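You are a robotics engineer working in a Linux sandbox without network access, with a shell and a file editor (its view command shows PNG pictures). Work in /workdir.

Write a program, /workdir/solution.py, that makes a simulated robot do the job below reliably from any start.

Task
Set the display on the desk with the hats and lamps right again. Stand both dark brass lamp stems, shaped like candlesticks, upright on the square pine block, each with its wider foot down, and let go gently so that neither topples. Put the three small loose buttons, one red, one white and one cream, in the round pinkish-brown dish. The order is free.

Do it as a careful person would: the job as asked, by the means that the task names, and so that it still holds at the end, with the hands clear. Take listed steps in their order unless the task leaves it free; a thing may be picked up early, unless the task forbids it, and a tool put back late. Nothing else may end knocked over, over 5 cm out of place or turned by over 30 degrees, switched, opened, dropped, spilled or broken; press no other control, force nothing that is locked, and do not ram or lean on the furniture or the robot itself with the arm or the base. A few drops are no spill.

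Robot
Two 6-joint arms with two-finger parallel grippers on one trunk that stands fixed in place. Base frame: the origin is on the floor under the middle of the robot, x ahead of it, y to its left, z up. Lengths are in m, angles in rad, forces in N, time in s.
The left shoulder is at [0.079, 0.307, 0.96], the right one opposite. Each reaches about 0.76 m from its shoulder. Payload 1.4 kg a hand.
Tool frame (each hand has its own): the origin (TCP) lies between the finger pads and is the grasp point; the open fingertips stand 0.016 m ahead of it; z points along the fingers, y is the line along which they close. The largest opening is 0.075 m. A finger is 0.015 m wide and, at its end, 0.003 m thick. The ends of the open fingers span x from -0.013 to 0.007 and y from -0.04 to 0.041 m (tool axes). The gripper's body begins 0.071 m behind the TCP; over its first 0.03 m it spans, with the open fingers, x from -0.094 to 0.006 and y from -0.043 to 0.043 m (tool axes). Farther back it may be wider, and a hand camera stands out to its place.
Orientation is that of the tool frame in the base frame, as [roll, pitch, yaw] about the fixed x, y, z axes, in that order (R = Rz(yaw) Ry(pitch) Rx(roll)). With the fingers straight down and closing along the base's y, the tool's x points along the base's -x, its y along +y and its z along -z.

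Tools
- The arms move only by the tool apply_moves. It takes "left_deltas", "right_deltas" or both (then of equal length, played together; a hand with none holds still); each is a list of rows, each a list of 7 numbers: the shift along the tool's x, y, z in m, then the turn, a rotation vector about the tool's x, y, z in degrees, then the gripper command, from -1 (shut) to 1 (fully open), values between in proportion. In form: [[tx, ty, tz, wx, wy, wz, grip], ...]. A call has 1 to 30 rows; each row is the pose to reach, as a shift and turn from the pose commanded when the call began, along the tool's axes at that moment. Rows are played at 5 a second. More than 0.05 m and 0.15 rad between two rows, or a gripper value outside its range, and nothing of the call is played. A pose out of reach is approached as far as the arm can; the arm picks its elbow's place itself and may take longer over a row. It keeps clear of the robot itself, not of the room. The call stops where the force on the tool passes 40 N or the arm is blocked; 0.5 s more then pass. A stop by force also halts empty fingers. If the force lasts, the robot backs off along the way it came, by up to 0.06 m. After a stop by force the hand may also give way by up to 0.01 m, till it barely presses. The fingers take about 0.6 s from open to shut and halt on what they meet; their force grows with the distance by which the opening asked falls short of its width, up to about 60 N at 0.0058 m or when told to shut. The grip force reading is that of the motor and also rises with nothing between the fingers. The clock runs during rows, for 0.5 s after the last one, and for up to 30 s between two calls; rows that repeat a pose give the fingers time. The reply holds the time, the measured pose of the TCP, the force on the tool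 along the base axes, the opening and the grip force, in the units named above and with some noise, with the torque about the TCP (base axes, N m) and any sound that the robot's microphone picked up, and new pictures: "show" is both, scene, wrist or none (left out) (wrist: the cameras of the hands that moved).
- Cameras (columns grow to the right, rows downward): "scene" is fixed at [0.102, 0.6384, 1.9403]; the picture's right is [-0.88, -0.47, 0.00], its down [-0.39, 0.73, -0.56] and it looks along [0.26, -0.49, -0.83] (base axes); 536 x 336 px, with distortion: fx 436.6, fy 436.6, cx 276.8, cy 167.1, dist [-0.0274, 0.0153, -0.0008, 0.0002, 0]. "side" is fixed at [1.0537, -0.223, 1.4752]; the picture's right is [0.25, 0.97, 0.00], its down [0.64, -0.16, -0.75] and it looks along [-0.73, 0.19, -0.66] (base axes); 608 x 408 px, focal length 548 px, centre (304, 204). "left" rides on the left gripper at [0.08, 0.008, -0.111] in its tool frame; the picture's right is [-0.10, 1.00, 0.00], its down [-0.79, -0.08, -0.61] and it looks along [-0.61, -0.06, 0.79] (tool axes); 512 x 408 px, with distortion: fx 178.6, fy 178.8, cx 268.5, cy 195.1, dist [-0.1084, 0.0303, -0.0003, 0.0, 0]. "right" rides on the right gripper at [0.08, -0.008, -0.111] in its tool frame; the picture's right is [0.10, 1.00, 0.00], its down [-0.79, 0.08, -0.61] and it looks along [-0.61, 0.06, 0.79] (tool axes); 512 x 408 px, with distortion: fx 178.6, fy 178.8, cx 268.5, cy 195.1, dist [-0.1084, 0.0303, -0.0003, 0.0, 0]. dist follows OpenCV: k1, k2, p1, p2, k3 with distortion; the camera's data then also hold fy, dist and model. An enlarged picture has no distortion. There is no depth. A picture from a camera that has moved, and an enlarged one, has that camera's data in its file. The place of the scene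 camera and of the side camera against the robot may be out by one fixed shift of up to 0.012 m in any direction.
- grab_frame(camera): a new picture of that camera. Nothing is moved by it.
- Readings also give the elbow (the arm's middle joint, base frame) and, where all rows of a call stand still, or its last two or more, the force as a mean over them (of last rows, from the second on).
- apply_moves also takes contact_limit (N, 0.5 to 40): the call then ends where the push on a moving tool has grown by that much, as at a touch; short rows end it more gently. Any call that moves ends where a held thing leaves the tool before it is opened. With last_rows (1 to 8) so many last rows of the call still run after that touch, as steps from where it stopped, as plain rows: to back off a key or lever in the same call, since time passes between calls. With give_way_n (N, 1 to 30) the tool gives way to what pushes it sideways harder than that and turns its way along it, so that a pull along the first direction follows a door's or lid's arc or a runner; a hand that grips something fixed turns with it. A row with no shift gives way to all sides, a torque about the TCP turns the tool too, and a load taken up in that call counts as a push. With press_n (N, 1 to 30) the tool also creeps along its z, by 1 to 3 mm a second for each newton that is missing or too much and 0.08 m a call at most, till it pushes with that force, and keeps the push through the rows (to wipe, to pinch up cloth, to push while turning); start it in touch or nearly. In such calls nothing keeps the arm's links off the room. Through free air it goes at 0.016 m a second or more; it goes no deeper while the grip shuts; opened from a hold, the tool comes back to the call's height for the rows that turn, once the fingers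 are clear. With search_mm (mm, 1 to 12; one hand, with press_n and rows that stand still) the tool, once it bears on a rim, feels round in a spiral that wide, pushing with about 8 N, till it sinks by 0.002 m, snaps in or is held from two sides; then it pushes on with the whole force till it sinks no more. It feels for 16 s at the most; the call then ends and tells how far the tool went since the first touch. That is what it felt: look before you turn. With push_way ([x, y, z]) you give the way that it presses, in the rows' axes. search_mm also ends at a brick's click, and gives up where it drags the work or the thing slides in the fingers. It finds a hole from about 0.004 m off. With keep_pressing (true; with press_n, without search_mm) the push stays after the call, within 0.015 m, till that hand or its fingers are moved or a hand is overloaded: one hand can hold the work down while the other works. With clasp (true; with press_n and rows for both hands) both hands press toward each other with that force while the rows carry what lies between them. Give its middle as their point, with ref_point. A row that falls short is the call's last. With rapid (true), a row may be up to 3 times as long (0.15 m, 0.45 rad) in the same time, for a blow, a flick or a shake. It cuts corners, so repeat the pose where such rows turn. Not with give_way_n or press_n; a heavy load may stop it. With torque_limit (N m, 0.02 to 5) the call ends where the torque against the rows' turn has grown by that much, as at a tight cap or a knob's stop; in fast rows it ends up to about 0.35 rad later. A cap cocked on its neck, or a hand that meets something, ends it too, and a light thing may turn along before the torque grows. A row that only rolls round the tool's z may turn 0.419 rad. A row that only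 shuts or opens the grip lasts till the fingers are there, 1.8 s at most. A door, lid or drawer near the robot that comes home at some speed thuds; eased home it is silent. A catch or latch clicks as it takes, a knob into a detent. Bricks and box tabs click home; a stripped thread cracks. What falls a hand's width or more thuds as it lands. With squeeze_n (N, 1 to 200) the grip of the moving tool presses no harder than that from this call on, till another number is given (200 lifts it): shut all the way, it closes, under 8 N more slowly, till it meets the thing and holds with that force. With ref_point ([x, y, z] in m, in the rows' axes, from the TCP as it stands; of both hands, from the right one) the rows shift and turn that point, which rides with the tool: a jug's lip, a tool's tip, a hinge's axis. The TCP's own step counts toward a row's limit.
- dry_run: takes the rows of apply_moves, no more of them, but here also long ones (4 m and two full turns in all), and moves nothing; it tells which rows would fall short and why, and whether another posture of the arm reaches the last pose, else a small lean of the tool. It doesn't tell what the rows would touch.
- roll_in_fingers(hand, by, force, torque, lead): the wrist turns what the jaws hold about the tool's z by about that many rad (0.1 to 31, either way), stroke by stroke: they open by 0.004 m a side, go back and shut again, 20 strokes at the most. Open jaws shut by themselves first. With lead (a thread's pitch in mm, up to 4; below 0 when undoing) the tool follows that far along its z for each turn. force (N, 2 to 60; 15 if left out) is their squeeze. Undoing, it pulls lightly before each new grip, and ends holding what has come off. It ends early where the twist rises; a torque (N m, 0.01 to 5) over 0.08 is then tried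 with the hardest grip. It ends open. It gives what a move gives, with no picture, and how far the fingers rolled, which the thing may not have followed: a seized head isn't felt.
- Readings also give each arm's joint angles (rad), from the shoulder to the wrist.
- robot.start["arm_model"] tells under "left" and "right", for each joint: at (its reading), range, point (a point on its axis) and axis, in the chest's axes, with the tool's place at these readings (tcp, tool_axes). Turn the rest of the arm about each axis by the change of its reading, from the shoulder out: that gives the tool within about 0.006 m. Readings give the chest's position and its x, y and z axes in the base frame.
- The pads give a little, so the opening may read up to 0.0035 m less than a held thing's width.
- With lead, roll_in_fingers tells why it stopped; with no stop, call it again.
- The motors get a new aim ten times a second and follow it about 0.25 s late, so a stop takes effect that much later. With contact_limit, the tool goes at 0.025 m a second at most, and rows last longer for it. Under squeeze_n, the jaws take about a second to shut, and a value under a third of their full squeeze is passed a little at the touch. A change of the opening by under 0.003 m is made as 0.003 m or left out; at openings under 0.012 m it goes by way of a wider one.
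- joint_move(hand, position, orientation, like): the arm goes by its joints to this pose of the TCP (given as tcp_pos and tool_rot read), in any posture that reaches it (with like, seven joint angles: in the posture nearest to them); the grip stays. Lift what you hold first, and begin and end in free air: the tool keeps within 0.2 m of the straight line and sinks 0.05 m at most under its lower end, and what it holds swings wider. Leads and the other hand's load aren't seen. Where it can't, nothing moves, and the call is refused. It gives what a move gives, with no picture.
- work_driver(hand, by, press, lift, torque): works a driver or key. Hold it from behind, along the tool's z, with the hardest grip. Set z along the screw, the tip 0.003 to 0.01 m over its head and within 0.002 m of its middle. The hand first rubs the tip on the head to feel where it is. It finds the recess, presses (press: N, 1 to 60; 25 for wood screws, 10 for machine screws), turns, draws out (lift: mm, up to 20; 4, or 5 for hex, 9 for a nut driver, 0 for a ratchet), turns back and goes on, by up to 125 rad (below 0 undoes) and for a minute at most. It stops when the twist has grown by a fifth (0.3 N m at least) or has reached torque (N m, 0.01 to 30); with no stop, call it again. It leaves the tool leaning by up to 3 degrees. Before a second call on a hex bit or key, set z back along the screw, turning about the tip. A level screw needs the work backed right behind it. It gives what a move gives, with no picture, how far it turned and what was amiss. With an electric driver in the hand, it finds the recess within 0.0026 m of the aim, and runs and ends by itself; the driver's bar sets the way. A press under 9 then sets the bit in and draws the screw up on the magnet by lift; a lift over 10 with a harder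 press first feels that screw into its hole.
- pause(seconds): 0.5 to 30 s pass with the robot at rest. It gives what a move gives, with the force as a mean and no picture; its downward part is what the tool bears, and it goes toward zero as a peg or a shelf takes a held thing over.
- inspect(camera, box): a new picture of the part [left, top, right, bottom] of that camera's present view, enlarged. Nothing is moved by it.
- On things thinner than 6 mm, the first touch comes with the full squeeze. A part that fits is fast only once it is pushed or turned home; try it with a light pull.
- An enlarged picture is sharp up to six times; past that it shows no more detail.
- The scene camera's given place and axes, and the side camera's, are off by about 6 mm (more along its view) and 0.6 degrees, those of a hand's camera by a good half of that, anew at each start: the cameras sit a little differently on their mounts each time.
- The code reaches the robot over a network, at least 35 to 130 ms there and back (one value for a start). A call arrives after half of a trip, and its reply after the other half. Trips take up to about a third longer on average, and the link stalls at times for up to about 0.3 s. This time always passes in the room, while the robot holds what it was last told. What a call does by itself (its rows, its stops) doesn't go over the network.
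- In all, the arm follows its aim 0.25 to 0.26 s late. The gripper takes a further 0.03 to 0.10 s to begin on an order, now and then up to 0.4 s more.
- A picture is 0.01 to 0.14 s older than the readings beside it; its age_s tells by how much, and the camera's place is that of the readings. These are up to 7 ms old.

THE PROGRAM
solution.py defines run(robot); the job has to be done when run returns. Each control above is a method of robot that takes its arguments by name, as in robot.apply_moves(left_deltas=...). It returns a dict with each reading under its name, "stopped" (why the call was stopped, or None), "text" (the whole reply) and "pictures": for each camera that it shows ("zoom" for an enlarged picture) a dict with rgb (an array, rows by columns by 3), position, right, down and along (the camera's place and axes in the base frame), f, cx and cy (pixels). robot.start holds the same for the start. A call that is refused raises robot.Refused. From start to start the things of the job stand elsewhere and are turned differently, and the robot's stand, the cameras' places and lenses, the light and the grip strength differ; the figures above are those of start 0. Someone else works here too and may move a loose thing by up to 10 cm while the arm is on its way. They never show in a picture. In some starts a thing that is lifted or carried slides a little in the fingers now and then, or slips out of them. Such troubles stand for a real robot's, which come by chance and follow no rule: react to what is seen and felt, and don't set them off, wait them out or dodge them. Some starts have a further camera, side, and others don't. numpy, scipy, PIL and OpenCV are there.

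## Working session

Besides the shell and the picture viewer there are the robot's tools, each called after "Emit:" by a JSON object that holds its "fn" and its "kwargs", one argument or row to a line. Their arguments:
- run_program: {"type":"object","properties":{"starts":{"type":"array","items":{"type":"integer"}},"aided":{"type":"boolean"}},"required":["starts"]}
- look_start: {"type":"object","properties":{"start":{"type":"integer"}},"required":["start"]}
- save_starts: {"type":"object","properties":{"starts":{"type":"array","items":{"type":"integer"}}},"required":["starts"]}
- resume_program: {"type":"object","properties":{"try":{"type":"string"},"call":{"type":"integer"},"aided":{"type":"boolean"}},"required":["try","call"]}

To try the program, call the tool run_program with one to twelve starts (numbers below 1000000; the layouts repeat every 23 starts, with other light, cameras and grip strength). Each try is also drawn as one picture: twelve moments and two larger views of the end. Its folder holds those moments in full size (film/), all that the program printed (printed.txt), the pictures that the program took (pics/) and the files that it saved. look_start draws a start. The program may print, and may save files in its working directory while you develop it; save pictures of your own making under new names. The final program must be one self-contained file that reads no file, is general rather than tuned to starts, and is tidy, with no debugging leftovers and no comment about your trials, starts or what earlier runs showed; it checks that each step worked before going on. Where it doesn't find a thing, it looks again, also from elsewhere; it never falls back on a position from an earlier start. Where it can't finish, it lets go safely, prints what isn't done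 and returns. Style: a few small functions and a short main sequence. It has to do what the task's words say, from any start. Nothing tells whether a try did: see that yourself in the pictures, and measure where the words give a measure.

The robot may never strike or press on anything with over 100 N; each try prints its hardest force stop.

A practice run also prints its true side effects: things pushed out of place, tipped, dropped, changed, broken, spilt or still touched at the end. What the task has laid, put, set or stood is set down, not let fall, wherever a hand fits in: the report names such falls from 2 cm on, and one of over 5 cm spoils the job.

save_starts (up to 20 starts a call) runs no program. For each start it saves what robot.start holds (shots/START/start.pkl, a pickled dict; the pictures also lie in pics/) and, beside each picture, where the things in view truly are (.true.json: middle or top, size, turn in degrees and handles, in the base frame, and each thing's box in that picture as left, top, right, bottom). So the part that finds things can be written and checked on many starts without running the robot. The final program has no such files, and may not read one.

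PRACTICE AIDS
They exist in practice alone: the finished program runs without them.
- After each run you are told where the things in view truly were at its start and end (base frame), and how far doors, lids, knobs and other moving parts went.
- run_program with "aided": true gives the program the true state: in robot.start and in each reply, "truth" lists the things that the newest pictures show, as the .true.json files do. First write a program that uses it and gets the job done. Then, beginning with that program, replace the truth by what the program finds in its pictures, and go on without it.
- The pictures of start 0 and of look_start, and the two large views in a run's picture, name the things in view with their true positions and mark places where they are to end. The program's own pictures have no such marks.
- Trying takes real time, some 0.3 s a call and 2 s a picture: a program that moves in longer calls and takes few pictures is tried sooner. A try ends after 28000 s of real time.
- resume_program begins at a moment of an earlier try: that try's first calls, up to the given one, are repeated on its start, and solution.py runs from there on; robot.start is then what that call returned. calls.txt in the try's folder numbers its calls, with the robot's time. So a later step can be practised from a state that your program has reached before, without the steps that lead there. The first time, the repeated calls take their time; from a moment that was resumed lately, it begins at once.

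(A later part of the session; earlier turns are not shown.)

View /workdir/pics/m0.png

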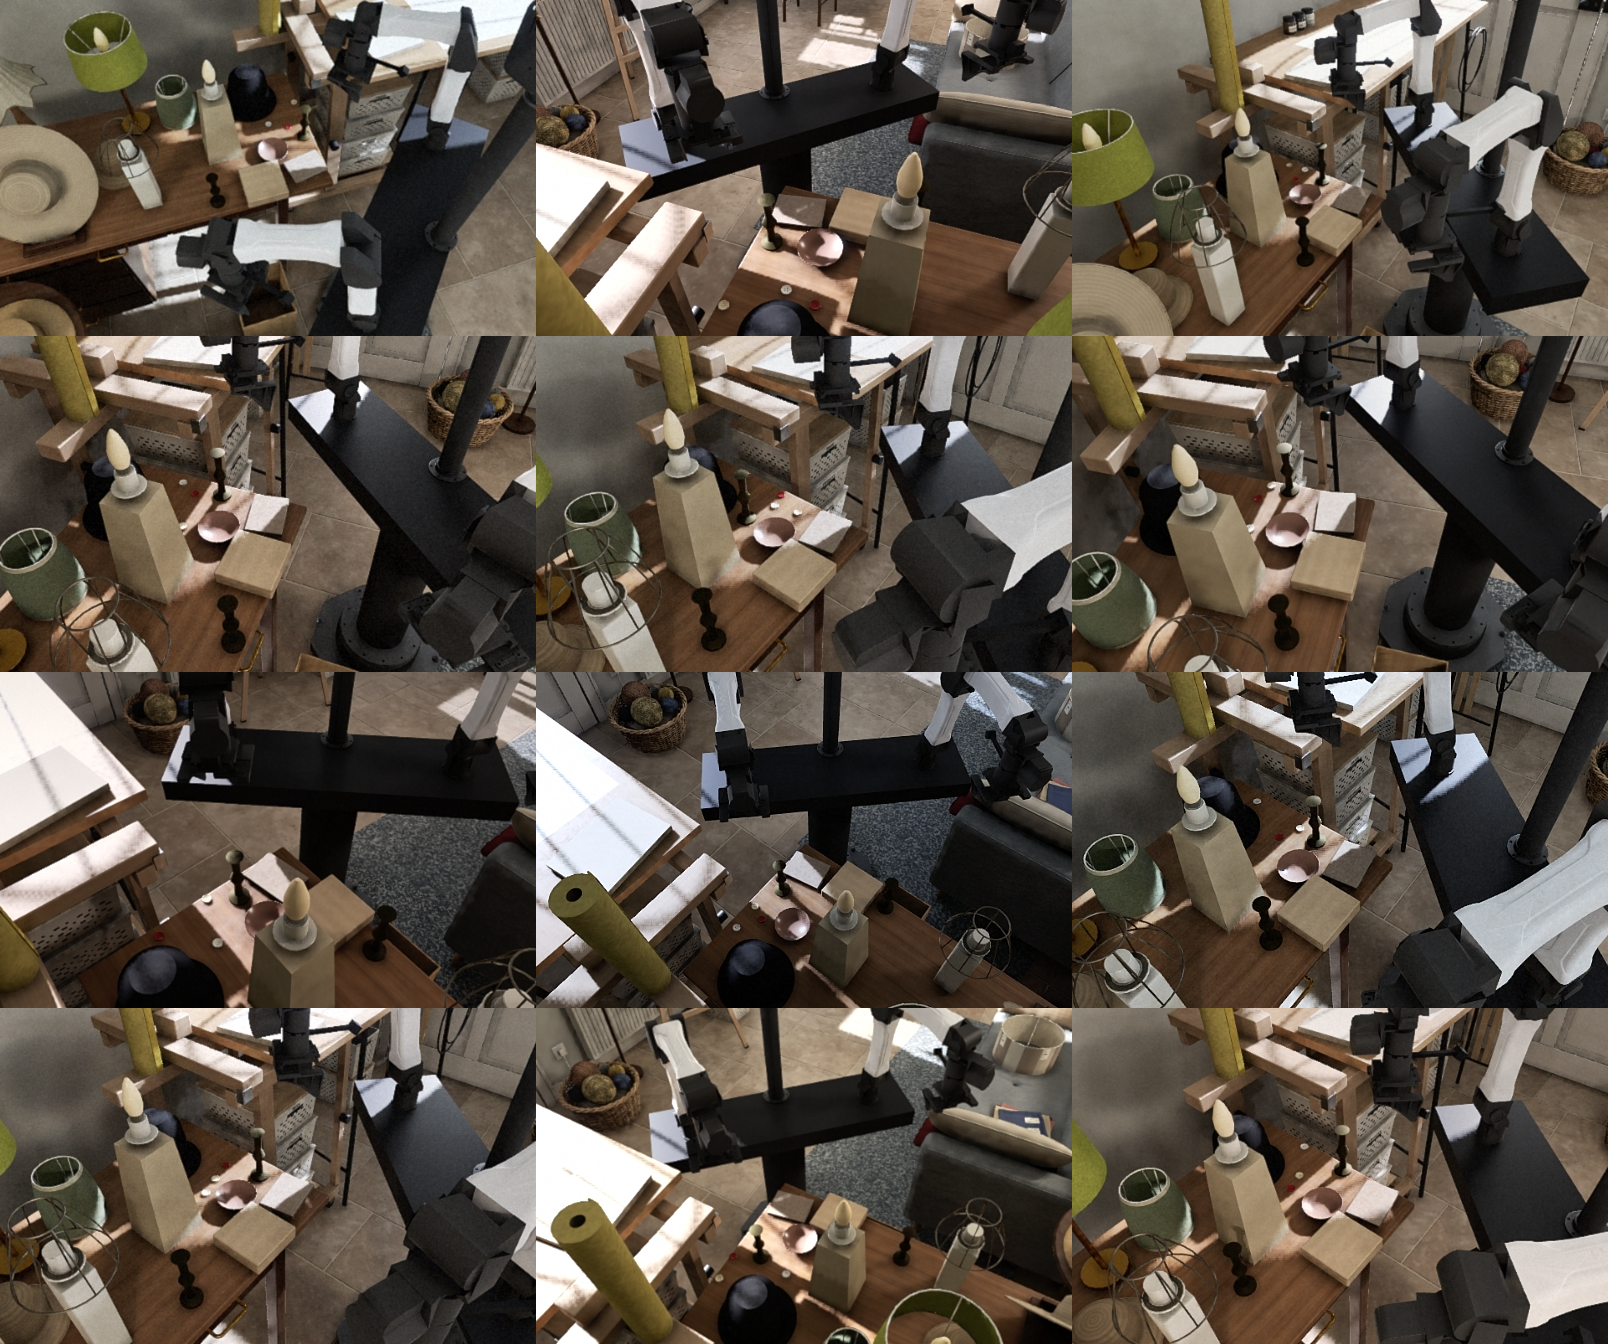

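```bash
cd /workdir; python3 -c "
from PIL import Image
import pickle
im=Image.new('RGB',(608*3,408*3))
for j in range(9):
    im.paste(Image.open(f'shots/{j*4+1}/pics/000_side.png'),(608*(j%3),408*(j//3)))
im.save(f'pics/m2.png')
for i in range(40):
    s=pickle.load(open(f'shots/{i}/start.pkl','rb'))
    p=s['pictures']
    print(i,p['side']['position'] if 'side' in p else None, p['side']['f'], p['left']['f'],p['left']['cx'],p['left']['cy'],p['right']['f'],p['left']['rgb'].shape,p['left']['dist'])
"
```

```text
0 [ 1.0537 -0.223   1.4752] 548.2 178.6 268.5 195.1 178.6 (408, 512, 3) [-0.1084  0.0303 -0.0003  0.      0.    ]
1 [0.2099 0.4669 1.6477] 560.5 178.6 268.5 195.1 178.6 (408, 512, 3) [-0.1084  0.0303 -0.0003  0.      0.    ]
2 [1.0467 0.1184 1.4489] 518.9 178.6 268.5 195.1 178.6 (408, 512, 3) [-0.1084  0.0303 -0.0003  0.      0.    ]
3 [ 1.0388 -0.346   1.3669] 522.8 178.6 268.5 195.1 178.6 (408, 512, 3) [-0.1084  0.0303 -0.0003  0.      0.    ]
4 [ 0.8912 -0.3424  1.4728] 513.4 178.6 268.5 195.1 178.6 (408, 512, 3) [-0.1084  0.0303 -0.0003  0.      0.    ]
5 [ 0.9938 -0.4621  1.8216] 560.5 178.6 268.5 195.1 178.6 (408, 512, 3) [-0.1084  0.0303 -0.0003  0.      0.    ]
6 [0.7387 0.7273 1.8335] 560.5 178.6 268.5 195.1 178.6 (408, 512, 3) [-0.1084  0.0303 -0.0003  0.      0.    ]
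7 [0.2829 0.4594 1.6464] 560.5 178.6 268.5 195.1 178.6 (408, 512, 3) [-0.1084  0.0303 -0.0003  0.      0.    ]
8 [ 0.5756 -0.6104  1.5571] 425.1 178.6 268.5 195.1 178.6 (408, 512, 3) [-0.1084  0.0303 -0.0003  0.      0.    ]
9 [ 0.9663 -0.3221  1.397 ] 496.1 178.6 268.5 195.1 178.6 (408, 512, 3) [-0.1084  0.0303 -0.0003  0.      0.    ]
10 [0.3553 0.8322 1.8675] 560.5 178.6 268.5 195.1 178.6 (408, 512, 3) [-0.1084  0.0303 -0.0003  0.      0.    ]
11 [ 0.8944 -0.3719  1.6013] 484.9 178.6 268.5 195.1 178.6 (408, 512, 3) [-0.1084  0.0303 -0.0003  0.      0.    ]
12 [ 0.8299 -0.3074  1.5378] 482.0 178.6 268.5 195.1 178.6 (408, 512, 3) [-0.1084  0.0303 -0.0003  0.      0.    ]
13 [0.4071 0.6493 1.5513] 560.5 178.6 268.5 195.1 178.6 (408, 512, 3) [-0.1084  0.0303 -0.0003  0.      0.    ]
14 [1.0172 0.0572 1.5438] 560.5 178.6 268.5 195.1 178.6 (408, 512, 3) [-0.1084  0.0303 -0.0003  0.      0.    ]
15 [ 0.9857 -0.429   1.4702] 519.6 178.6 268.5 195.1 178.6 (408, 512, 3) [-0.1084  0.0303 -0.0003  0.      0.    ]
16 [ 0.9278 -0.3988  1.4981] 469.5 178.6 268.5 195.1 178.6 (408, 512, 3) [-0.1084  0.0303 -0.0003  0.      0.    ]
17 [ 0.9743 -0.4103  1.4423] 489.2 178.6 268.5 195.1 178.6 (408, 512, 3) [-0.1084  0.0303 -0.0003  0.      0.    ]
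18 [ 0.9667 -0.4064  1.4367] 489.7 178.6 268.5 195.1 178.6 (408, 512, 3) [-0.1084  0.0303 -0.0003  0.      0.    ]
19 [0.4243 0.7798 1.452 ] 560.5 178.6 268.5 195.1 178.6 (408, 512, 3) [-0.1084  0.0303 -0.0003  0.      0.    ]
20 [ 0.8281 -0.3626  1.611 ] 445.8 178.6 268.5 195.1 178.6 (408, 512, 3) [-0.1084  0.0303 -0.0003  0.      0.    ]
21 [0.4569 1.0521 1.5151] 560.5 178.6 268.5 195.1 178.6 (408, 512, 3) [-0.1084  0.0303 -0.0003  0.      0.    ]
22 [0.564  0.7242 1.9058] 560.5 178.6 268.5 195.1 178.6 (408, 512, 3) [-0.1084  0.0303 -0.0003  0.      0.    ]
23 [0.6487 0.8348 1.8037] 560.5 178.6 268.5 195.1 178.6 (408, 512, 3) [-0.1084  0.0303 -0.0003  0.      0.    ]
24 [0.3304 0.8425 1.8053] 560.5 178.6 268.5 195.1 178.6 (408, 512, 3) [-0.1084  0.0303 -0.0003  0.      0.    ]
25 [ 1.1352 -0.0779  1.863 ] 560.5 178.6 268.5 195.1 178.6 (408, 512, 3) [-0.1084  0.0303 -0.0003  0.      0.    ]
26 [0.6493 0.5865 1.5227] 560.5 178.6 268.5 195.1 178.6 (408, 512, 3) [-0.1084  0.0303 -0.0003  0.      0.    ]
27 [ 0.8349 -0.4821  1.4047] 483.1 178.6 268.5 195.1 178.6 (408, 512, 3) [-0.1084  0.0303 -0.0003  0.      0.    ]
28 [ 0.919  -0.1823  1.5266] 527.3 178.6 268.5 195.1 178.6 (408, 512, 3) [-0.1084  0.0303 -0.0003  0.      0.    ]
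29 [0.5405 0.6832 1.4149] 560.5 178.6 268.5 195.1 178.6 (408, 512, 3) [-0.1084  0.0303 -0.0003  0.      0.    ]
30 [ 0.9979 -0.3563  1.4459] 519.2 178.6 268.5 195.1 178.6 (408, 512, 3) [-0.1084  0.0303 -0.0003  0.      0.    ]
31 [0.4264 0.9739 1.6495] 560.5 178.6 268.5 195.1 178.6 (408, 512, 3) [-0.1084  0.0303 -0.0003  0.      0.    ]
32 [ 0.7474 -0.4394  1.493 ] 467.4 178.6 268.5 195.1 178.6 (408, 512, 3) [-0.1084  0.0303 -0.0003  0.      0.    ]
33 [1.2254 0.1052 1.8396] 560.5 178.6 268.5 195.1 178.6 (408, 512, 3) [-0.1084  0.0303 -0.0003  0.      0.    ]
34 [ 0.9969 -0.4229  1.492 ] 504.4 178.6 268.5 195.1 178.6 (408, 512, 3) [-0.1084  0.0303 -0.0003  0.      0.    ]
35 [ 0.8851 -0.1554  1.5573] 517.2 178.6 268.5 195.1 178.6 (408, 512, 3) [-0.1084  0.0303 -0.0003  0.      0.    ]
36 [0.4631 0.5899 1.6024] 560.5 178.6 268.5 195.1 178.6 (408, 512, 3) [-0.1084  0.0303 -0.0003  0.      0.    ]
37 [0.8333 0.7111 1.8756] 560.5 178.6 268.5 195.1 178.6 (408, 512, 3) [-0.1084  0.0303 -0.0003  0.      0.    ]
38 [-0.2922 -0.472   1.3667] 560.5 178.6 268.5 195.1 178.6 (408, 512, 3) [-0.1084  0.0303 -0.0003  0.      0.    ]
39 [0.8459 0.7234 1.7868] 560.5 178.6 268.5 195.1 178.6 (408, 512, 3) [-0.1084  0.0303 -0.0003  0.      0.    ]
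```

View /workdir/pics/m2.png

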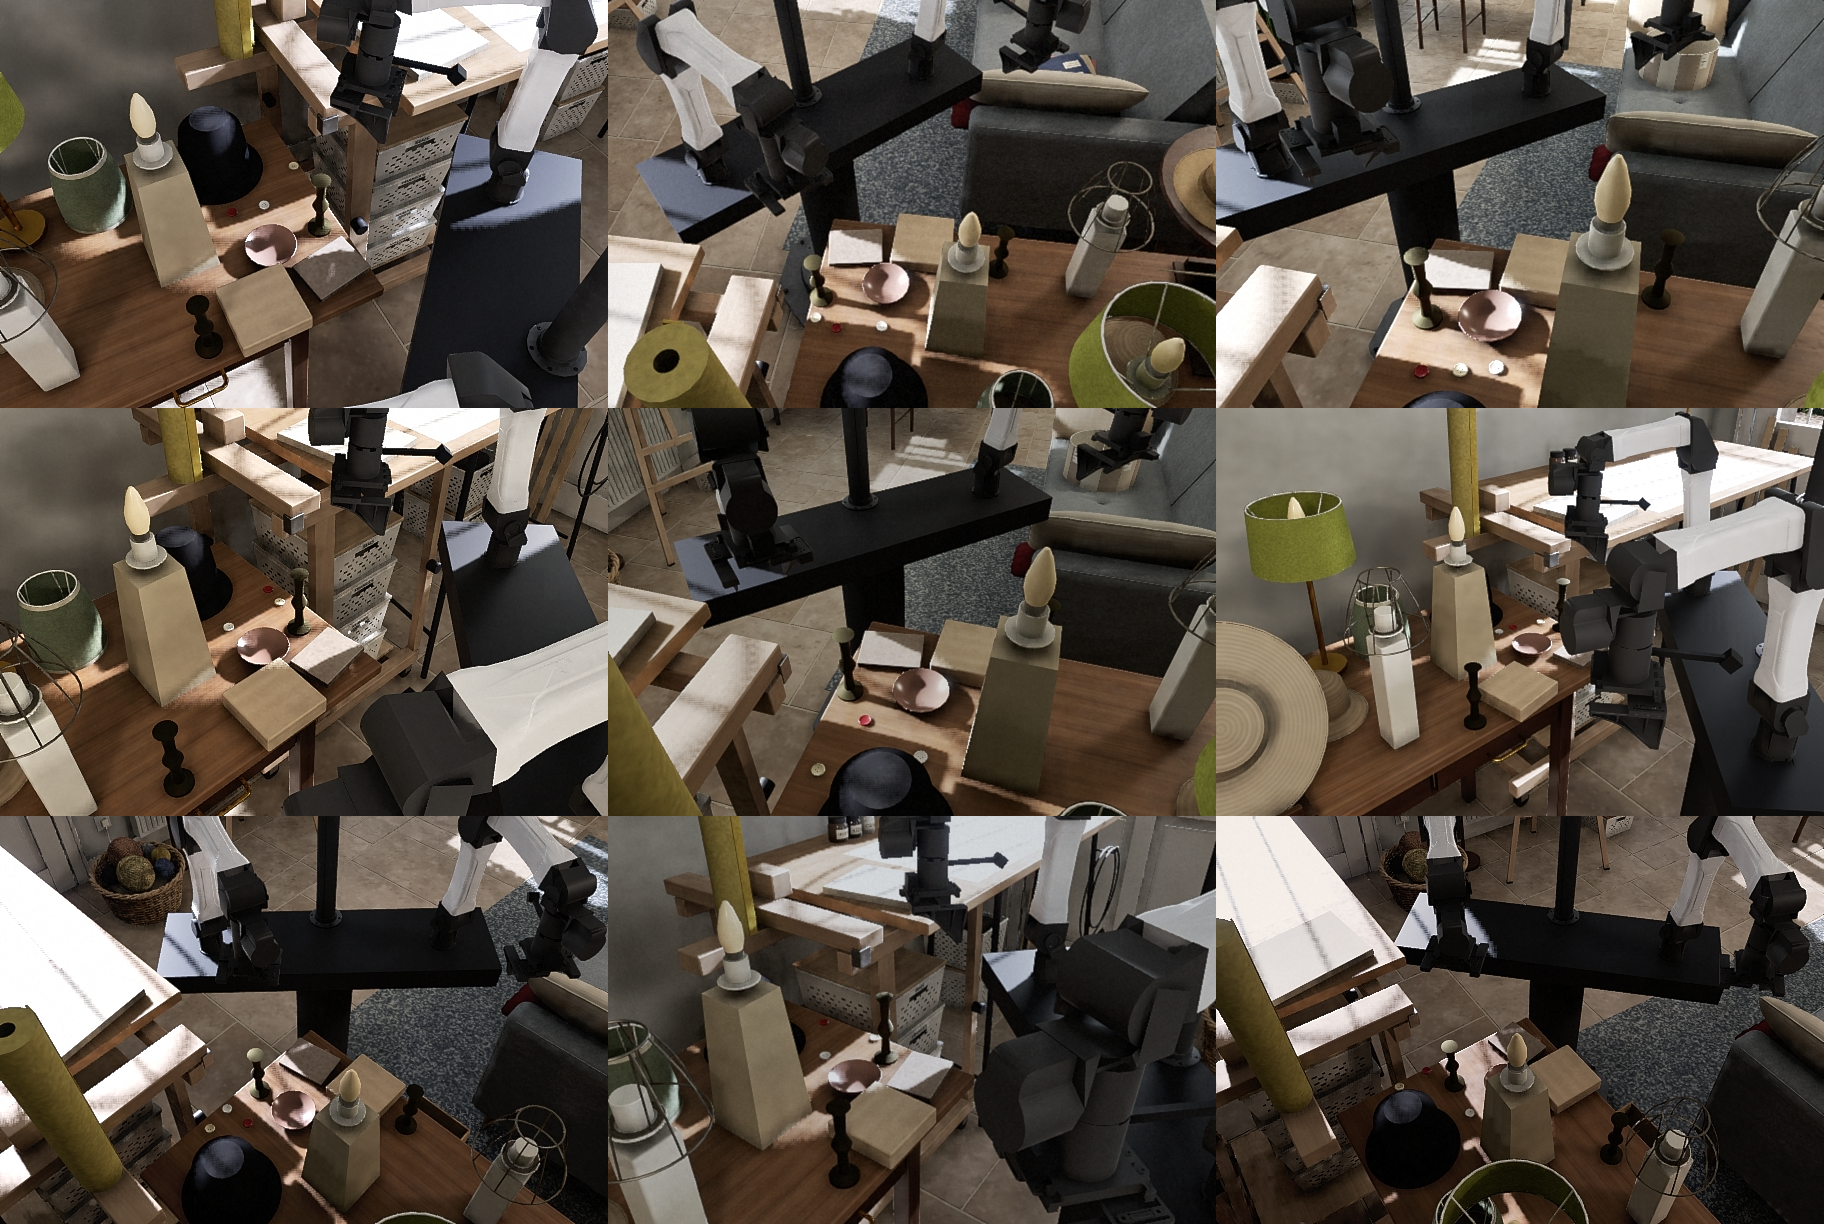

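```bash
cd /workdir; cat > solution.py <<'E'
import numpy as np, pickle, time
from scipy.spatial.transform import Rotation as Rot
def proj(p,X):
    d=np.array(X)-p['position']; z=d@p['along']
    return p['cx']+p['f']*(d@p['right'])/z, p['cy']+p['f']*(d@p['down'])/z
def run(robot):
    s=robot.start
    print(s['truth'])
    print([a for a in dir(robot) if not a.startswith('_')])
    T=s['truth']
    out=[]
    for cam in ('scene','side'):
        p=s['pictures'][cam]
        for X,h in (([0.562,0.142,0.832],45),([0.441,-0.246,0.832],45),([0.52,-0.18,0.76],40),(np.array(s['right_tcp_pos'])+[0,0,0.05],60)):
            u,v=proj(p,X)
            try:
                r=robot.inspect(camera=cam,box=[int(u-h),int(v-h),int(u+h),int(v+h)])
                z=r['pictures']['zoom']; out.append(z)
                print(cam,u,v,{a:(b.shape if a=='rgb' else b) for a,b in z.items()},r['text'])
            except robot.Refused as e: print('refused',u,v,e)
    r=robot.apply_moves(right_deltas=[[0,0,0,0,0,0,-1]]*5,show='wrist')
    print({k:v for k,v in r.items() if k not in('pictures','truth')})
    r=robot.inspect(camera='right',box=[200,130,340,260])
    r=robot.apply_moves(right_deltas=[[0,0,0,0,0,0,0]]*5,show='wrist')
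    r=robot.inspect(camera='right',box=[200,130,340,260])
    print(robot.dry_run(right_deltas=[[-0.2,0,0.2,0,0,0,0],[-0.6,0,0.2,0,0,0,0]]))
    pickle.dump(out,open('z.pkl','wb'))
E
```

```text
(no output)
```

Emit:
{"fn": "run_program", "kwargs": {
  "starts": [3],
  "aided": true
}}

```text
start 3: the program ran to its end; ended at 4 s after 13 calls; force stops 0; side effects: none; picture: runs/003_start3/film.png
truly, at the start (base frame, m): tarnished brass stem middle [0.562, 0.142, 0.832], turned 121.0 degrees; pine lamp plinth middle [0.456, -0.003, 0.777], turned -135.0 degrees; tarnished brass stem middle [0.441, -0.246, 0.832], turned 112.0 degrees; red button middle [0.503, -0.276, 0.762], turned -32.0 degrees; pin dish middle [0.49, -0.132, 0.772], turned -135.0 degrees; white button middle [0.519, -0.331, 0.762], turned 34.0 degrees; cream button middle [0.565, -0.184, 0.762], turned 45.0 degrees; needle book middle [0.368, -0.127, 0.767], turned -125.0 degrees; sketch pad middle [0.347, -0.643, 0.959], turned -127.0 degrees; black felt cloche middle [0.679, -0.297, 0.835], turned -135.0 degrees; candle bulb middle [0.653, -0.073, 1.107], turned -135.0 degrees; tapered stone lamp middle [0.653, -0.073, 0.912], turned -135.0 degrees
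truly, at the end (base frame, m): tarnished brass stem middle [0.562, 0.142, 0.832], turned 121.0 degrees; pine lamp plinth middle [0.456, -0.003, 0.777], turned -135.0 degrees; tarnished brass stem middle [0.441, -0.246, 0.832], turned 112.0 degrees; red button middle [0.503, -0.276, 0.762], turned -32.0 degrees; pin dish middle [0.49, -0.132, 0.772], turned -135.0 degrees; white button middle [0.519, -0.331, 0.762], turned 34.0 degrees; cream button middle [0.565, -0.184, 0.762], turned 45.0 degrees; needle book middle [0.368, -0.127, 0.767], turned -125.0 degrees; sketch pad middle [0.347, -0.643, 0.959], turned -127.0 degrees; black felt cloche middle [0.679, -0.297, 0.835], turned -135.0 degrees; candle bulb middle [0.653, -0.073, 1.107], turned -135.0 degrees; tapered stone lamp middle [0.653, -0.073, 0.912], turned -135.0 degrees
.02], 'right_grip_width': 0.0, 'right_grip_force': 39.5, 'right_joint angles': [0.058, 0.099, 0.0, 1.656, 1.395, 1.562, 0.059], 'right_elbow': [0.1059, -0.2971, 1.2229], "right joints allow a turn about the tool's z of": [2.094, -2.269], 'chest position': [0.0001, 0.0001, 0.9598], 'chest axes': [[1.0, 0.0, 0.0], [0.0, 1.0, 0.0], [0.0, 0.0, 1.0]]}
{'stopped': None, 'text': "right hand would fall short: row 2 (row 2: the arm can't take that pose from this posture; short by 0.367 m and 0.0 rad; no clear posture reaches the last pose from here)", 'right hand would fall short': "row 2 (row 2: the arm can't take that pose from this posture; short by 0.367 m and 0.0 rad; no clear posture reaches the last pose from here)", 'truth': [{'name': 'tarnished brass stem', 'centre': [0.562, 0.142, 0.832], 'size': [0.044, 0.042, 0.145], 'yaw': 121.0, 'tilt': 0, 'foot_top_z': [0.76, 0.905]}, {'name': 'pine lamp plinth', 'centre': [0.456, -0.003, 0.777], 'size':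 [0.13, 0.13, 0.035], 'yaw': -135.0, 'tilt': 0, 'foot_top_z': [0.76, 0.795]}, {'name': 'tarnished brass stem', 'centre': [0.441, -0.246, 0.832], 'size': [0.044, 0.042, 0.145], 'yaw': 112.0, 'tilt': 0, 'foot_top_z': [0.76, 0.905]}, {'name': 'red button', 'centre': [0.503, -0.276, 0.762], 'size': [0.022, 0.022, 0.005], 'yaw': -32.0, 'tilt': 0, 'foot_top_z': [0.76, 0.765]}, {'name': 'pin dish', 'centre': [0.49, -0.132, 0.772], 'size': [0.1, 0.1, 0.024], 'yaw': -135.0, 'tilt': 0, 'foot_top_z': [0.76, 0.784]}, {'name': 'white button', 'centre': [0.519, -0.331, 0.762], 'size': [0.022, 0.022, 0.005], 'yaw': 34.0, 'tilt': 0, 'foot_top_z': [0.76, 0.765]}, {'name': 'cream button', 'centre': [0.565, -0.184, 0.762], 'size': [0.022, 0.022, 0.005], 'yaw': 45.0, 'tilt': 0, 'foot_top_z': [0.76, 0.765]}, {'name': 'needle book', 'centre': [0.368, -0.127, 0.767], 'size': [0.12, 0.09, 0.014], 'yaw': -125.0, 'tilt': 0, 'foot_top_z': [0.76, 0.774]}, {'name': 'sketch pad', 'centre': [0.347, -0.643, 0.959], 'size': [0.2, 0.26, 0.018], 'yaw': -127.0, 'tilt': 0, 'foot_top_z': [0.95, 0.968]}, {'name': 'black felt cloche', 'centre': [0.679, -0.297, 0.835], 'size': [0.2, 0.2, 0.15], 'yaw': -135.0, 'tilt': 0, 'foot_top_z': [0.76, 0.91]}, {'name': 'candle bulb', 'centre': [0.653, -0.073, 1.107], 'size': [0.034, 0.033, 0.083], 'yaw': -135.0, 'tilt': 0, 'foot_top_z': [1.065, 1.148]}, {'name': 'tapered stone lamp', 'centre': [0.653, -0.073, 0.912], 'size': [0.116, 0.116, 0.305], 'yaw': -135.0, 'tilt': 0, 'foot_top_z': [0.76, 1.065]}], 'pictures': {}}
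```

```bash
cd /workdir; ls -R runs/003_start3 | head -60; cut -c1-1200 runs/003_start3/printed.txt | tail -n +2 | head -30; cat runs/003_start3/calls.txt | cut -c1-200
```

```text
runs/003_start3:
calls.txt
film
film.png
pics
printed.txt
solution.py
z.pkl

runs/003_start3/film:
00_0s.png
01_0s.png
02_0s.png
03_0s.png
04_0s.png
05_0s.png
06_4s.png
07_4s.png
08_4s.png
09_4s.png
10_4s.png
11_4s.png

runs/003_start3/pics:
000_left.json
000_left.png
000_right.json
000_right.png
000_scene.json
000_scene.png
000_side.json
000_side.png
001_zoom.json
001_zoom.png
002_zoom.json
002_zoom.png
003_zoom.json
003_zoom.png
004_zoom.json
004_zoom.png
005_zoom.json
005_zoom.png
006_zoom.json
006_zoom.png
007_zoom.json
007_zoom.png
008_right.json
008_right.png
009_zoom.json
009_zoom.png
010_right.json
010_right.png
011_zoom.json
011_zoom.png
['Refused', 'start']
scene 234.3108061239413 285.84354321363395 {'position': array([0.6685, 0.5371, 1.5469]), 'right': array([-0.9006,  0.4346,  0.    ]), 'down': array([ 0.3109,  0.6443, -0.6987]), 'along': array([-0.3036, -0.6293, -0.7154]), 'f': 1622.7, 'cx': 425.0, 'cy': -266.6, 'age_s': 0.126, 'rgb': (332, 536, 3)} 3.65 times; it has an f, cx and cy of its own
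scene 220.74335768263896 135.73760450594997 {'position': array([0.6685, 0.5371, 1.5469]), 'right': array([-0.9006,  0.4346,  0.    ]), 'down': array([ 0.3109,  0.6443, -0.6987]), 'along': array([-0.3036, -0.6293, -0.7154]), 'f': 1634.8, 'cx': 477.4, 'cy': 284.2, 'age_s': 0.11, 'rgb': (332, 536, 3)} 3.68 times; it has an f, cx and cy of its own
scene 202.19557354783242 184.5487602136531 {'position': array([0.6685, 0.5371, 1.5469]), 'right': array([-0.9006,  0.4346,  0.    ]), 'down': array([ 0.3109,  0.6443, -0.6987]), 'along': array([-0.3036, -0.6293, -0.7154]), 'f': 1838.5, 'cx': 578.2, 'cy': 95.5, 'age_s': 0.113, 'rgb': (332, 536, 3)} 4.14 times; it has an f, cx and cy of its own
refused 261.12876560857063 36.41504497013341 -23 is not a number from 0 to 336
side 447.3763430248787 250.98505752317843 {'position': array([ 1.0388, -0.346 ,  1.3669]), 'right': array([0.44 , 0.898, 0.   ]), 'down': array([ 0.5103, -0.25  , -0.8229]), 'along': array([-0.7389,  0.3621, -0.5682]), 'f': 2370.0, 'cx': -344.3, 'cy': -4.5, 'age_s': 0.114, 'rgb': (408, 608, 3)} 4.53 times; it has an f, cx and cy of its own
side 188.1655601949519 277.6281216942383 {'position': array([ 1.0388, -0.346 ,  1.3669]), 'right': array([0.44 , 0.898, 0.   ]), 'down': array([ 0.5103, -0.25  , -0.8229]), 'along': array([-0.7389,  0.3621, -0.5682]), 'f': 2370.0, 'cx': 829.9, 'cy': -126.9, 'age_s': 0.117, 'rgb': (408, 608, 3)} 4.53 times; it has an f, cx and cy of its own
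side 251.47133042958149 332.114648896568 {'position': array([ 1.0388, -0.346 ,  1.3669]), 'right': array([0.44 , 0.898, 0.   ]), 'down': array([ 0.5103, -0.25  , -0.8229]), 'along': array([-0.7389,  0.3621, -0.5682]), 'f': 2666.2, 'cx': 574.3, 'cy': -448.8, 'age_s': 0.12, 'rgb': (408, 608, 3)} 5.10 times; it has an f, cx and cy of its own
side 119.71575032331378 116.98253998869052 {'position': array([ 1.0388, -0.346 ,  1.3669]), 'right': array([0.44 , 0.898, 0.   ]), 'down': array([ 0.5103, -0.25  , -0.8229]), 'along': array([-0.7389,  0.3621, -0.5682]), 'f': 1777.5, 'cx': 933.0, 'cy': 503.2, 'age_s': 0.114, 'rgb': (408, 608, 3)} 3.40 times; it has an f, cx and cy of its own
{'stopped': None, 'text': "clock: 2.5\nleft_tcp_pos: [0.2993, 0.3997, 0.9949]\nleft_tool_rot: [3.131, -0.007, -3.138]\nleft_contact_force: [0.2, 0.3, 0.1]\nleft_mean force: [0.14, 0.01, 0.2]\nleft_torque: [0.0, -0.01, -0.02]\nleft_grip_width: 0.0749\nleft_grip_force: 0.0\nleft_joint angles: [-0.332, 0.11, 0.0, 1.653, 1.382, 1.583, -0.33]\nleft_elbow: [0.1059, 0.3161, 1.222]\nright_tcp_pos: [0.312, -0.2816, 0.9966]\nright_tool_rot: [3.133, -0.009, 3.14]\nright_contact_force: [0.1, -0.7, 0.1]\nright_mean force: [-0.05, 0.02, 0.05]\nright_torque: [-0.01, -0.02, 0.02]\nright_grip_width: 0.0\nright_grip_force: 39.5\nright_joint angles: [0.058, 0.099, 0.0, 1.656, 1.395, 1.562, 0.059]\nright_elbow: [0.1059, -0.2971, 1.2229]\nright joints allow a turn about the tool's z of: [2.094, -2.269]\nchest position: [0.0001, 0.0001, 0.9598]\nchest axes: [[1.0, 0.0, 0.0], [0.0, 1.0, 0.0], [0.0, 0.0, 1.0]]", 'clock': 2.5, 'left_tcp_pos': [0.2993, 0.3997, 0.9949], 'left_tool_rot': [3.131, -0.007, -3.138], 'left_contact_force': [0.2, 0.3, 0.1], 'left_mean force': [0.14, 0.01, 0.2], 'left_torque': [0.0, -0.01, -0.02], 'left_grip_width':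 0.0749, 'left_grip_force': 0.0, 'left_joint angles': [-0.332, 0.11, 
{'stopped': None, 'text': "right hand would fall short: row 2 (row 2: the arm can't take that pose from this posture; short by 0.367 m and 0.0 rad; no clear posture reaches the last pose from here)", 'right hand would fall short': "row 2 (row 2: the arm can't take that pose from this posture; short by 0.367 m and 0.0 rad; no clear posture reaches the last pose from here)", 'truth': [{'name': 'tarnished brass stem', 'centre': [0.562, 0.142, 0.832], 'size': [0.044, 0.042, 0.145], 'yaw': 121.0, 'tilt': 0, 'foot_top_z': [0.76, 0.905]}, {'name': 'pine lamp plinth', 'centre': [0.456, -0.003, 0.777], 'size': [0.13, 0.13, 0.035], 'yaw': -135.0, 'tilt': 0, 'foot_top_z': [0.76, 0.795]}, {'name': 'tarnished brass stem', 'centre': [0.441, -0.246, 0.832], 'size': [0.044, 0.042, 0.145], 'yaw': 112.0, 'tilt': 0, 'foot_top_z': [0.76, 0.905]}, {'name': 'red button', 'centre': [0.503, -0.276, 0.762], 'size': [0.022, 0.022, 0.005], 'yaw': -32.0, 'tilt': 0, 'foot_top_z': [0.76, 0.765]}, {'name': 'pin dish', 'centre': [0.49, -0.132, 0.772], 'size': [0.1, 0.1, 0.024], 'yaw': -135.0, 'tilt': 0, 'foot_top_z': [0.76, 0.784]}, {'name': 'white button', 'centre': [0.519, -0.331, 0.762], 'size': [0.022, 0.022,
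1 0.1 s inspect
2 0.1 s inspect
3 0.2 s inspect
4 0.3 s inspect
5 0.4 s inspect
6 0.4 s inspect
7 0.5 s inspect
8 2.5 s apply_moves
9 2.5 s inspect
10 4.3 s apply_moves
11 4.4 s inspect
12 4.4 s dry_run
```

```bash
cd /workdir; cat > mont.py <<'E'
import sys
from PIL import Image
def mont(files,cols,out,scale=1):
    ims=[Image.open(f).convert('RGB') if isinstance(f,str) else Image.fromarray(f) for f in files]
    if scale!=1: ims=[i.resize((int(i.width*scale),int(i.height*scale)),Image.LANCZOS) for i in ims]
    w=max(i.width for i in ims);h=max(i.height for i in ims)
    im=Image.new('RGB',(w*cols,h*((len(ims)+cols-1)//cols)))
    for j,i in enumerate(ims): im.paste(i,(w*(j%cols),h*(j//cols)))
    im.save(out)
if __name__=='__main__':
    mont(sys.argv[4:],int(sys.argv[2]),sys.argv[1],float(sys.argv[3]))
E
P=runs/003_start3/pics; python3 mont.py pics/m.png 3 1 $P/00{1,2,3,5,6,7}_zoom.png $P/008_right.png $P/009_zoom.png $P/011_zoom.png
```

```text
(no output)
```

View /workdir/pics/m.png

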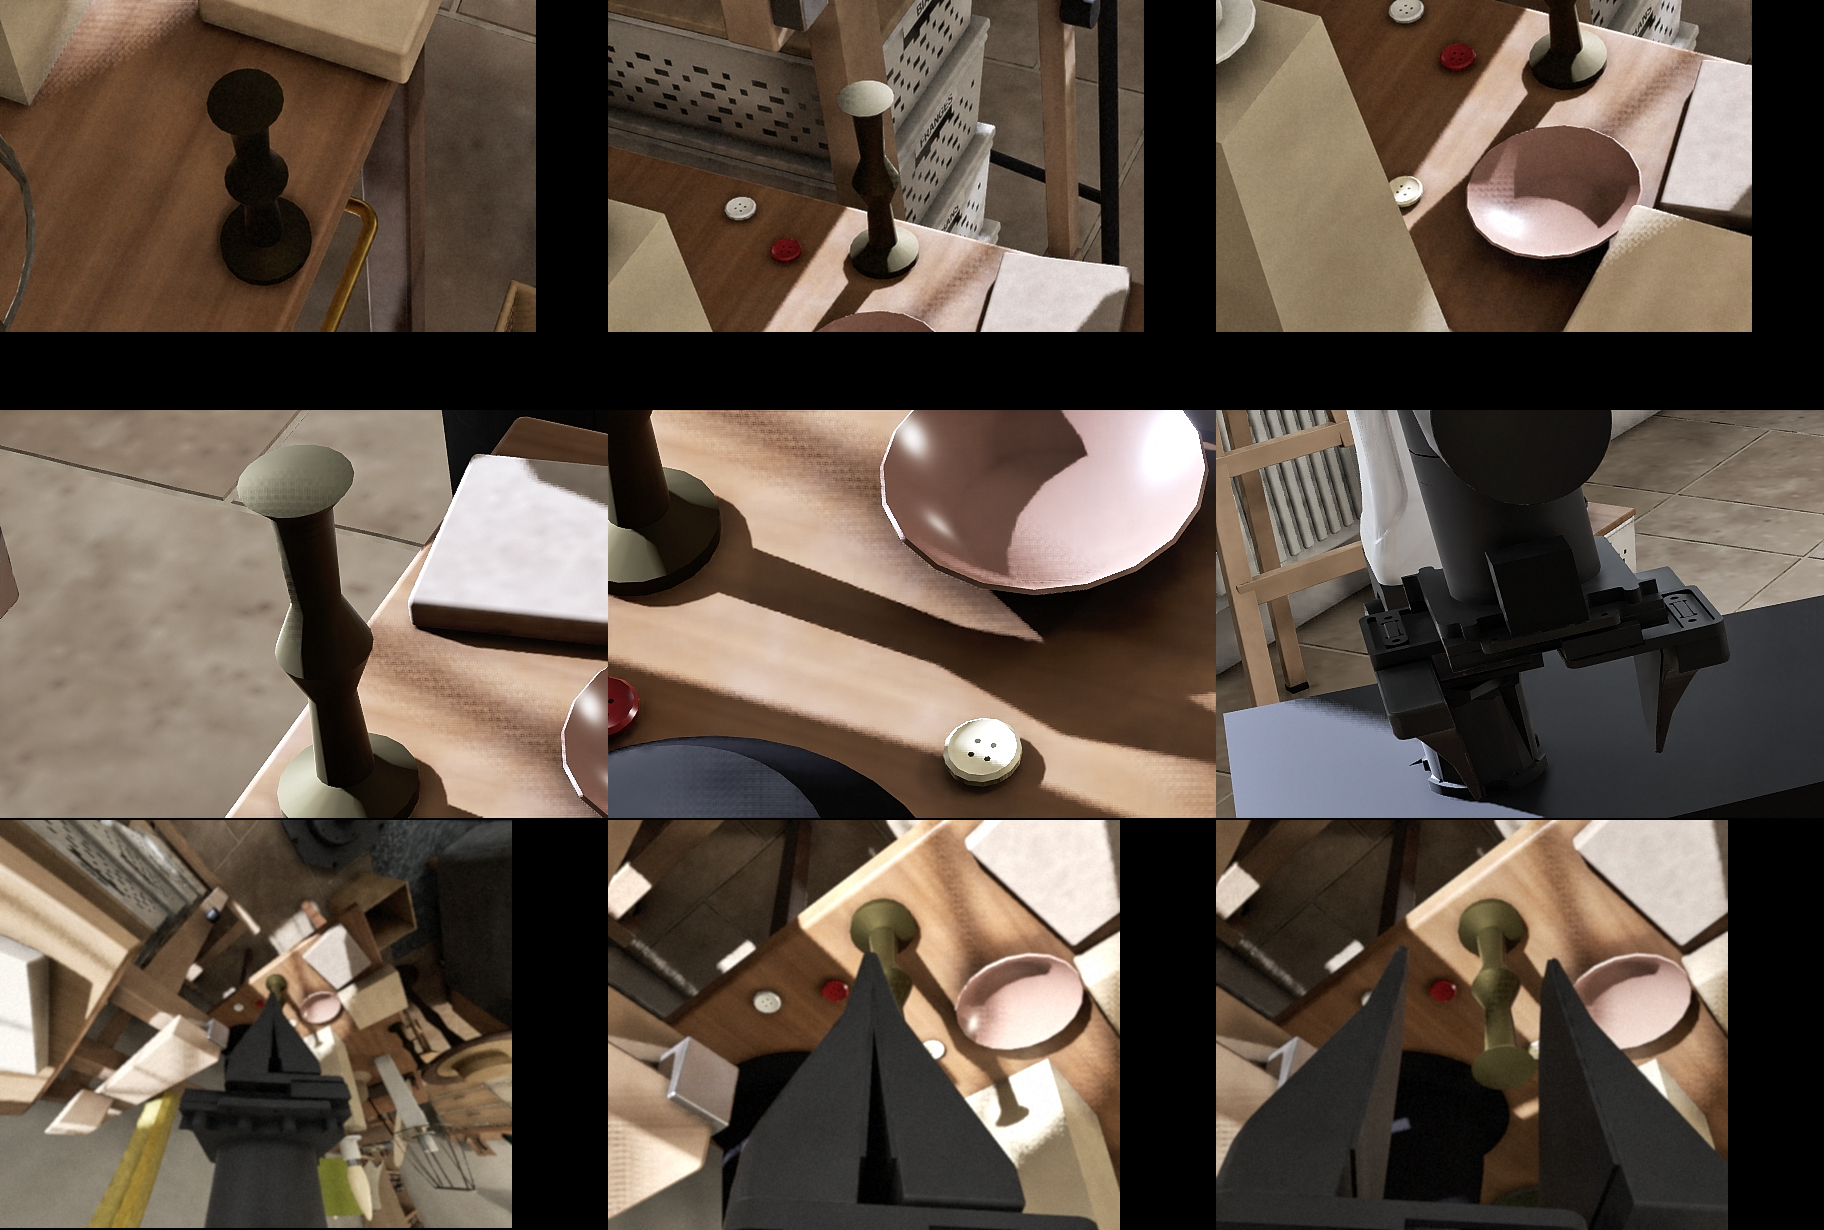

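```bash
cd /workdir; cat > truepose.py <<'E'
import json,pickle,numpy as np,cv2,itertools
from scipy.spatial.transform import Rotation as Rot
from scipy.optimize import least_squares
def camR(p): return np.array([p['right'],p['down'],p['along']]).T
def project(p,R,C,X):
    c=(X-C)@R; x=c[:,0]/c[:,2]; y=c[:,1]/c[:,2]
    if 'dist' in p:
        k1,k2,p1,p2,k3=p['dist']; r2=x*x+y*y; s=1+k1*r2+k2*r2*r2
        x,y=x*s+2*p1*x*y+p2*(r2+2*x*x),y*s+p1*(r2+2*y*y)+2*p2*x*y
    return np.c_[p['cx']+p['f']*x,p['cy']+p.get('fy',p['f'])*y]
def corners(t):
    S=np.array(list(itertools.product([-.5,.5],repeat=3)))*t['size']
    c=np.array(t['centre'],float); c[2]=np.mean(t['foot_top_z'])
    return Rot.from_euler('z',t['yaw'],degrees=True).apply(S)+c
def fit(p,things,W,H):
    R0=Rot.from_matrix(camR(p)).as_matrix(); C0=np.array(p['position'])
    things=[t for t in things if 'box' in t and 'centre' in t and not t.get('tilt')]
    def res(q):
        R=Rot.from_rotvec(q[:3]).as_matrix()@R0; C=C0+q[3:]; out=[]
        for t in things:
            uv=project(p,R,C,corners(t)); b=np.r_[uv.min(0),uv.max(0)]; tb=np.array(t['box'])
            ok=(tb>0)&(tb<[W-1,H-1,W-1,H-1])
            out+=list((b-tb)[ok])
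        return np.r_[out,q[3:]/0.05]
    r=least_squares(res,np.zeros(6),loss='soft_l1',f_scale=0.5,x_scale=0.01)
    return r.x,np.median(np.abs(r.fun)),len(r.fun),Rot.from_rotvec(r.x[:3]).as_matrix()@R0,C0+r.x[3:]
if __name__=='__main__':
  np.set_printoptions(precision=1,suppress=True,linewidth=200)
  for i in range(24):
    s=pickle.load(open(f'shots/{i}/start.pkl','rb')); o=f'{i:2d} '
    for c in('right','left','scene'):
        p=s['pictures'][c]; th=json.load(open(f'shots/{i}/pics/000_{c}.true.json'))['things']
        q,e,n,_,_=fit(p,th,p['rgb'].shape[1],p['rgb'].shape[0])
        o+=f"{c} {np.degrees(q[:3])} {q[3:]*1000} e{e:.2f} n{n} | "
    print(o)
E
python3 truepose.py
```

```text
 0 right [-5.6 -9.1 -5.8] [-51.5  44.6 -29.2] e3.11 n38 | left [-1.2  3.  -0.2] [-3.6 14.6  8.8] e1.64 n36 | scene [1.9 0.1 0.4] [ -2.3 -10.1  59.3] e1.08 n46 | 
 1 right [-2.  -6.8 -9.6] [-85.   47.6  10.9] e5.88 n48 | left [-0.7 -4.1 -0.4] [-17.5   2.2 -12. ] e1.84 n46 | scene [-0.4  0.3 -0.4] [ 1.5 -7.  36.8] e2.74 n51 | 
 2 right [-2.3 -8.6 -8.2] [-70.4  35.8 -29.4] e1.81 n42 | left [ 2.  -5.1  2.1] [-42.8   5.1   1.6] e1.31 n38 | scene [ 2.8  0.8 -1.1] [ 30.3  13.1 104.7] e1.02 n43 | 
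 3 right [ -4.5  -5.8 -10.6] [-63.9  88.3  28.8] e7.45 n46 | left [ 1.  -3.  -2.3] [-14.1   7.4   2.7] e1.26 n36 | scene [ 1.7  0.6 -0.3] [15.2  0.9 55.5] e1.83 n50 | 
 4 right [-4.3 -2.6 -7. ] [-65.2  76.3  20.9] e5.26 n49 | left [-3.   5.2  0.1] [3.4 0.3 0.3] e1.67 n41 | scene [1.2 1.1 0.4] [ 6.8 10.4 50. ] e1.20 n51 | 
 5 right [-9.4 -3.1 -6.4] [-62.2  98.5  53.1] e6.77 n44 | left [1.1 0.2 1.7] [ 2.1 12.2  0.9] e1.55 n39 | scene [ 1.9  0.3 -0.9] [27.6 -8.6 44.6] e1.87 n50 | 
 6 right [-4.5 -1.7 -7.9] [-60.4  63.2  42.4] e6.25 n45 | left [ 1.7 -0.7  3.6] [-3.6 -2.4 16.7] e1.96 n38 | scene [ 1.9 -2.4 -1. ] [  0.1 -33.6  59.4] e3.31 n48 | 
 7 right [-3.9 -2.9 -7.4] [-56.   63.1  11.4] e4.48 n49 | left [1.1 0.2 4.8] [-4.6 -1.7 13.7] e1.35 n39 | scene [ 0.4 -2.1  0.5] [-39.2 -19.9  48.4] e1.86 n50 | 
 8 right [ -9.1 -10.9  -7. ] [-117.5   83.    -9.8] e5.66 n49 | left [-1.  -3.8 -0.2] [-27.2  11.   -9. ] e2.52 n49 | scene [ 2.6  1.7 -0. ] [ 32.2 -12.7  62.3] e1.59 n55 | 
 9 right [-6.8 -3.7 -5.6] [-64.4  51.3   2.7] e5.90 n45 | left [ 0.6 -2.3  0.3] [-20.9  11.    3. ] e1.18 n32 | scene [1.6 0.3 0.1] [ 8.2 14.4 47.2] e1.36 n50 | 
10 right [-5.1 -3.9 -7.5] [-62.5  74.5  14.7] e6.59 n49 | left [ 1.2 -2.2 -3.4] [-14.4  16.8   5.9] e1.36 n38 | scene [ 0.2 -1.1  0.2] [-13.3   4.3  54.6] e2.38 n49 | 
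11 right [ -0.5 -14.   -9.2] [-86.8  43.5 -63.2] e4.30 n37 | left [ 3.   1.6 -2.6] [-36.8  23.4  26.3] e1.36 n42 | scene [ 1.   0.3 -0.7] [11.   2.5 47.1] e1.66 n50 | 
12 right [ -9.6  -3.3 -14.1] [-59.3 112.6  33.7] e9.96 n52 | left [-1.7 -2.9  0.6] [-26.8   5.7  -1. ] e1.94 n42 | scene [2.1 1.2 0.1] [22.2 -6.4 78.2] e1.54 n58 | 
13 right [  0.4 -14.   -6.1] [-103.9   31.5  -57.9] e5.05 n45 | left [-1.6  2.2  2. ] [-4.1 13.3  9.5] e1.48 n40 | scene [-0.7 -0.4  1. ] [ 8.5  6.5 46. ] e0.85 n48 | 
14 right [ 2.4 -2.3 -0.6] [-17.  -18.2 -29.8] e1.77 n26 | left [-0.4  1.7 -0.9] [-17.   15.   32.1] e0.88 n19 | scene [ 3.   1.  -0.8] [ 32.1 -22.6  75.2] e0.71 n39 | 
15 right [-2.6 -8.8 -0.7] [-52.9  13.3 -25.2] e2.56 n43 | left [-2.2  3.5 -1.7] [ 8.3 10.9  3.5] e1.07 n44 | scene [2.3 0.1 0.5] [-1.6 54.9 99.2] e1.49 n43 | 
16 right [-6.4  1.5 -9.8] [-47.8  84.4  56.2] e7.87 n49 | left [-1.5  1.1  1.2] [-0.4  0.3  7.7] e1.25 n40 | scene [1.3 0.3 0.1] [21.9  6.9 27.9] e1.44 n51 | 
17 right [ -1.8 -15.2  -4.8] [-110.6   36.3  -53.9] e4.29 n47 | left [-2.   0.7  0.2] [-16.8   3.   12.6] e1.38 n42 | scene [0.6 1.2 0.1] [23.   6.5 40. ] e1.61 n50 | 
18 right [-4.8 -7.7 -6.4] [-53.8  62.6 -13. ] e3.22 n42 | left [-0.2 -0.3  1. ] [3.8 5.9 0.9] e1.09 n31 | scene [ 1.   1.2 -0.3] [15.1  8.2 24.3] e1.33 n47 | 
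19 right [ 2.1 -3.7 -6.7] [-48.1  16.1 -35.7] e1.59 n34 | left [ 1.2  3.7 -0.9] [-3.2 24.7 38.8] e0.82 n23 | scene [-1.1  0.   0.4] [12.3  0.2 16.6] e0.86 n35 | 
20 right [-10.2  -0.9  -8.9] [-50.  102.4  50. ] e6.29 n44 | left [ 1.8 -4.2  0.4] [-12.5  11.1   6.8] e1.63 n43 | scene [ 1.2  1.1 -0.6] [33.7 10.4 26.4] e1.55 n51 | 
21 right [ -8.1  -3.9 -11.2] [-76.4 106.4  47.7] e6.75 n44 | left [-1.7 -0.3 -4.9] [-5.8 44.6 17.1] e1.73 n32 | scene [1.3 0.5 0.1] [ 0.6 -3.4 57.9] e1.03 n50 | 
22 right [-7.4 -2.  -8.2] [-52.5  85.1  28.8] e6.61 n41 | left [-2.4  0.5  1.6] [0.5 3.  3.9] e1.62 n32 | scene [ 1.2 -2.9 -0.1] [-27.4 -19.8  67.5] e2.55 n48 | 
23 right [-8.  -5.9 -8.5] [-49.2  74.   12.8] e7.16 n41 | left [-0.9  2.6 -0.8] [ 0.3 11.9  1.6] e1.39 n36 | scene [1.3 1.4 0.6] [-10.4   1.4  31.4] e1.53 n51 | 
```

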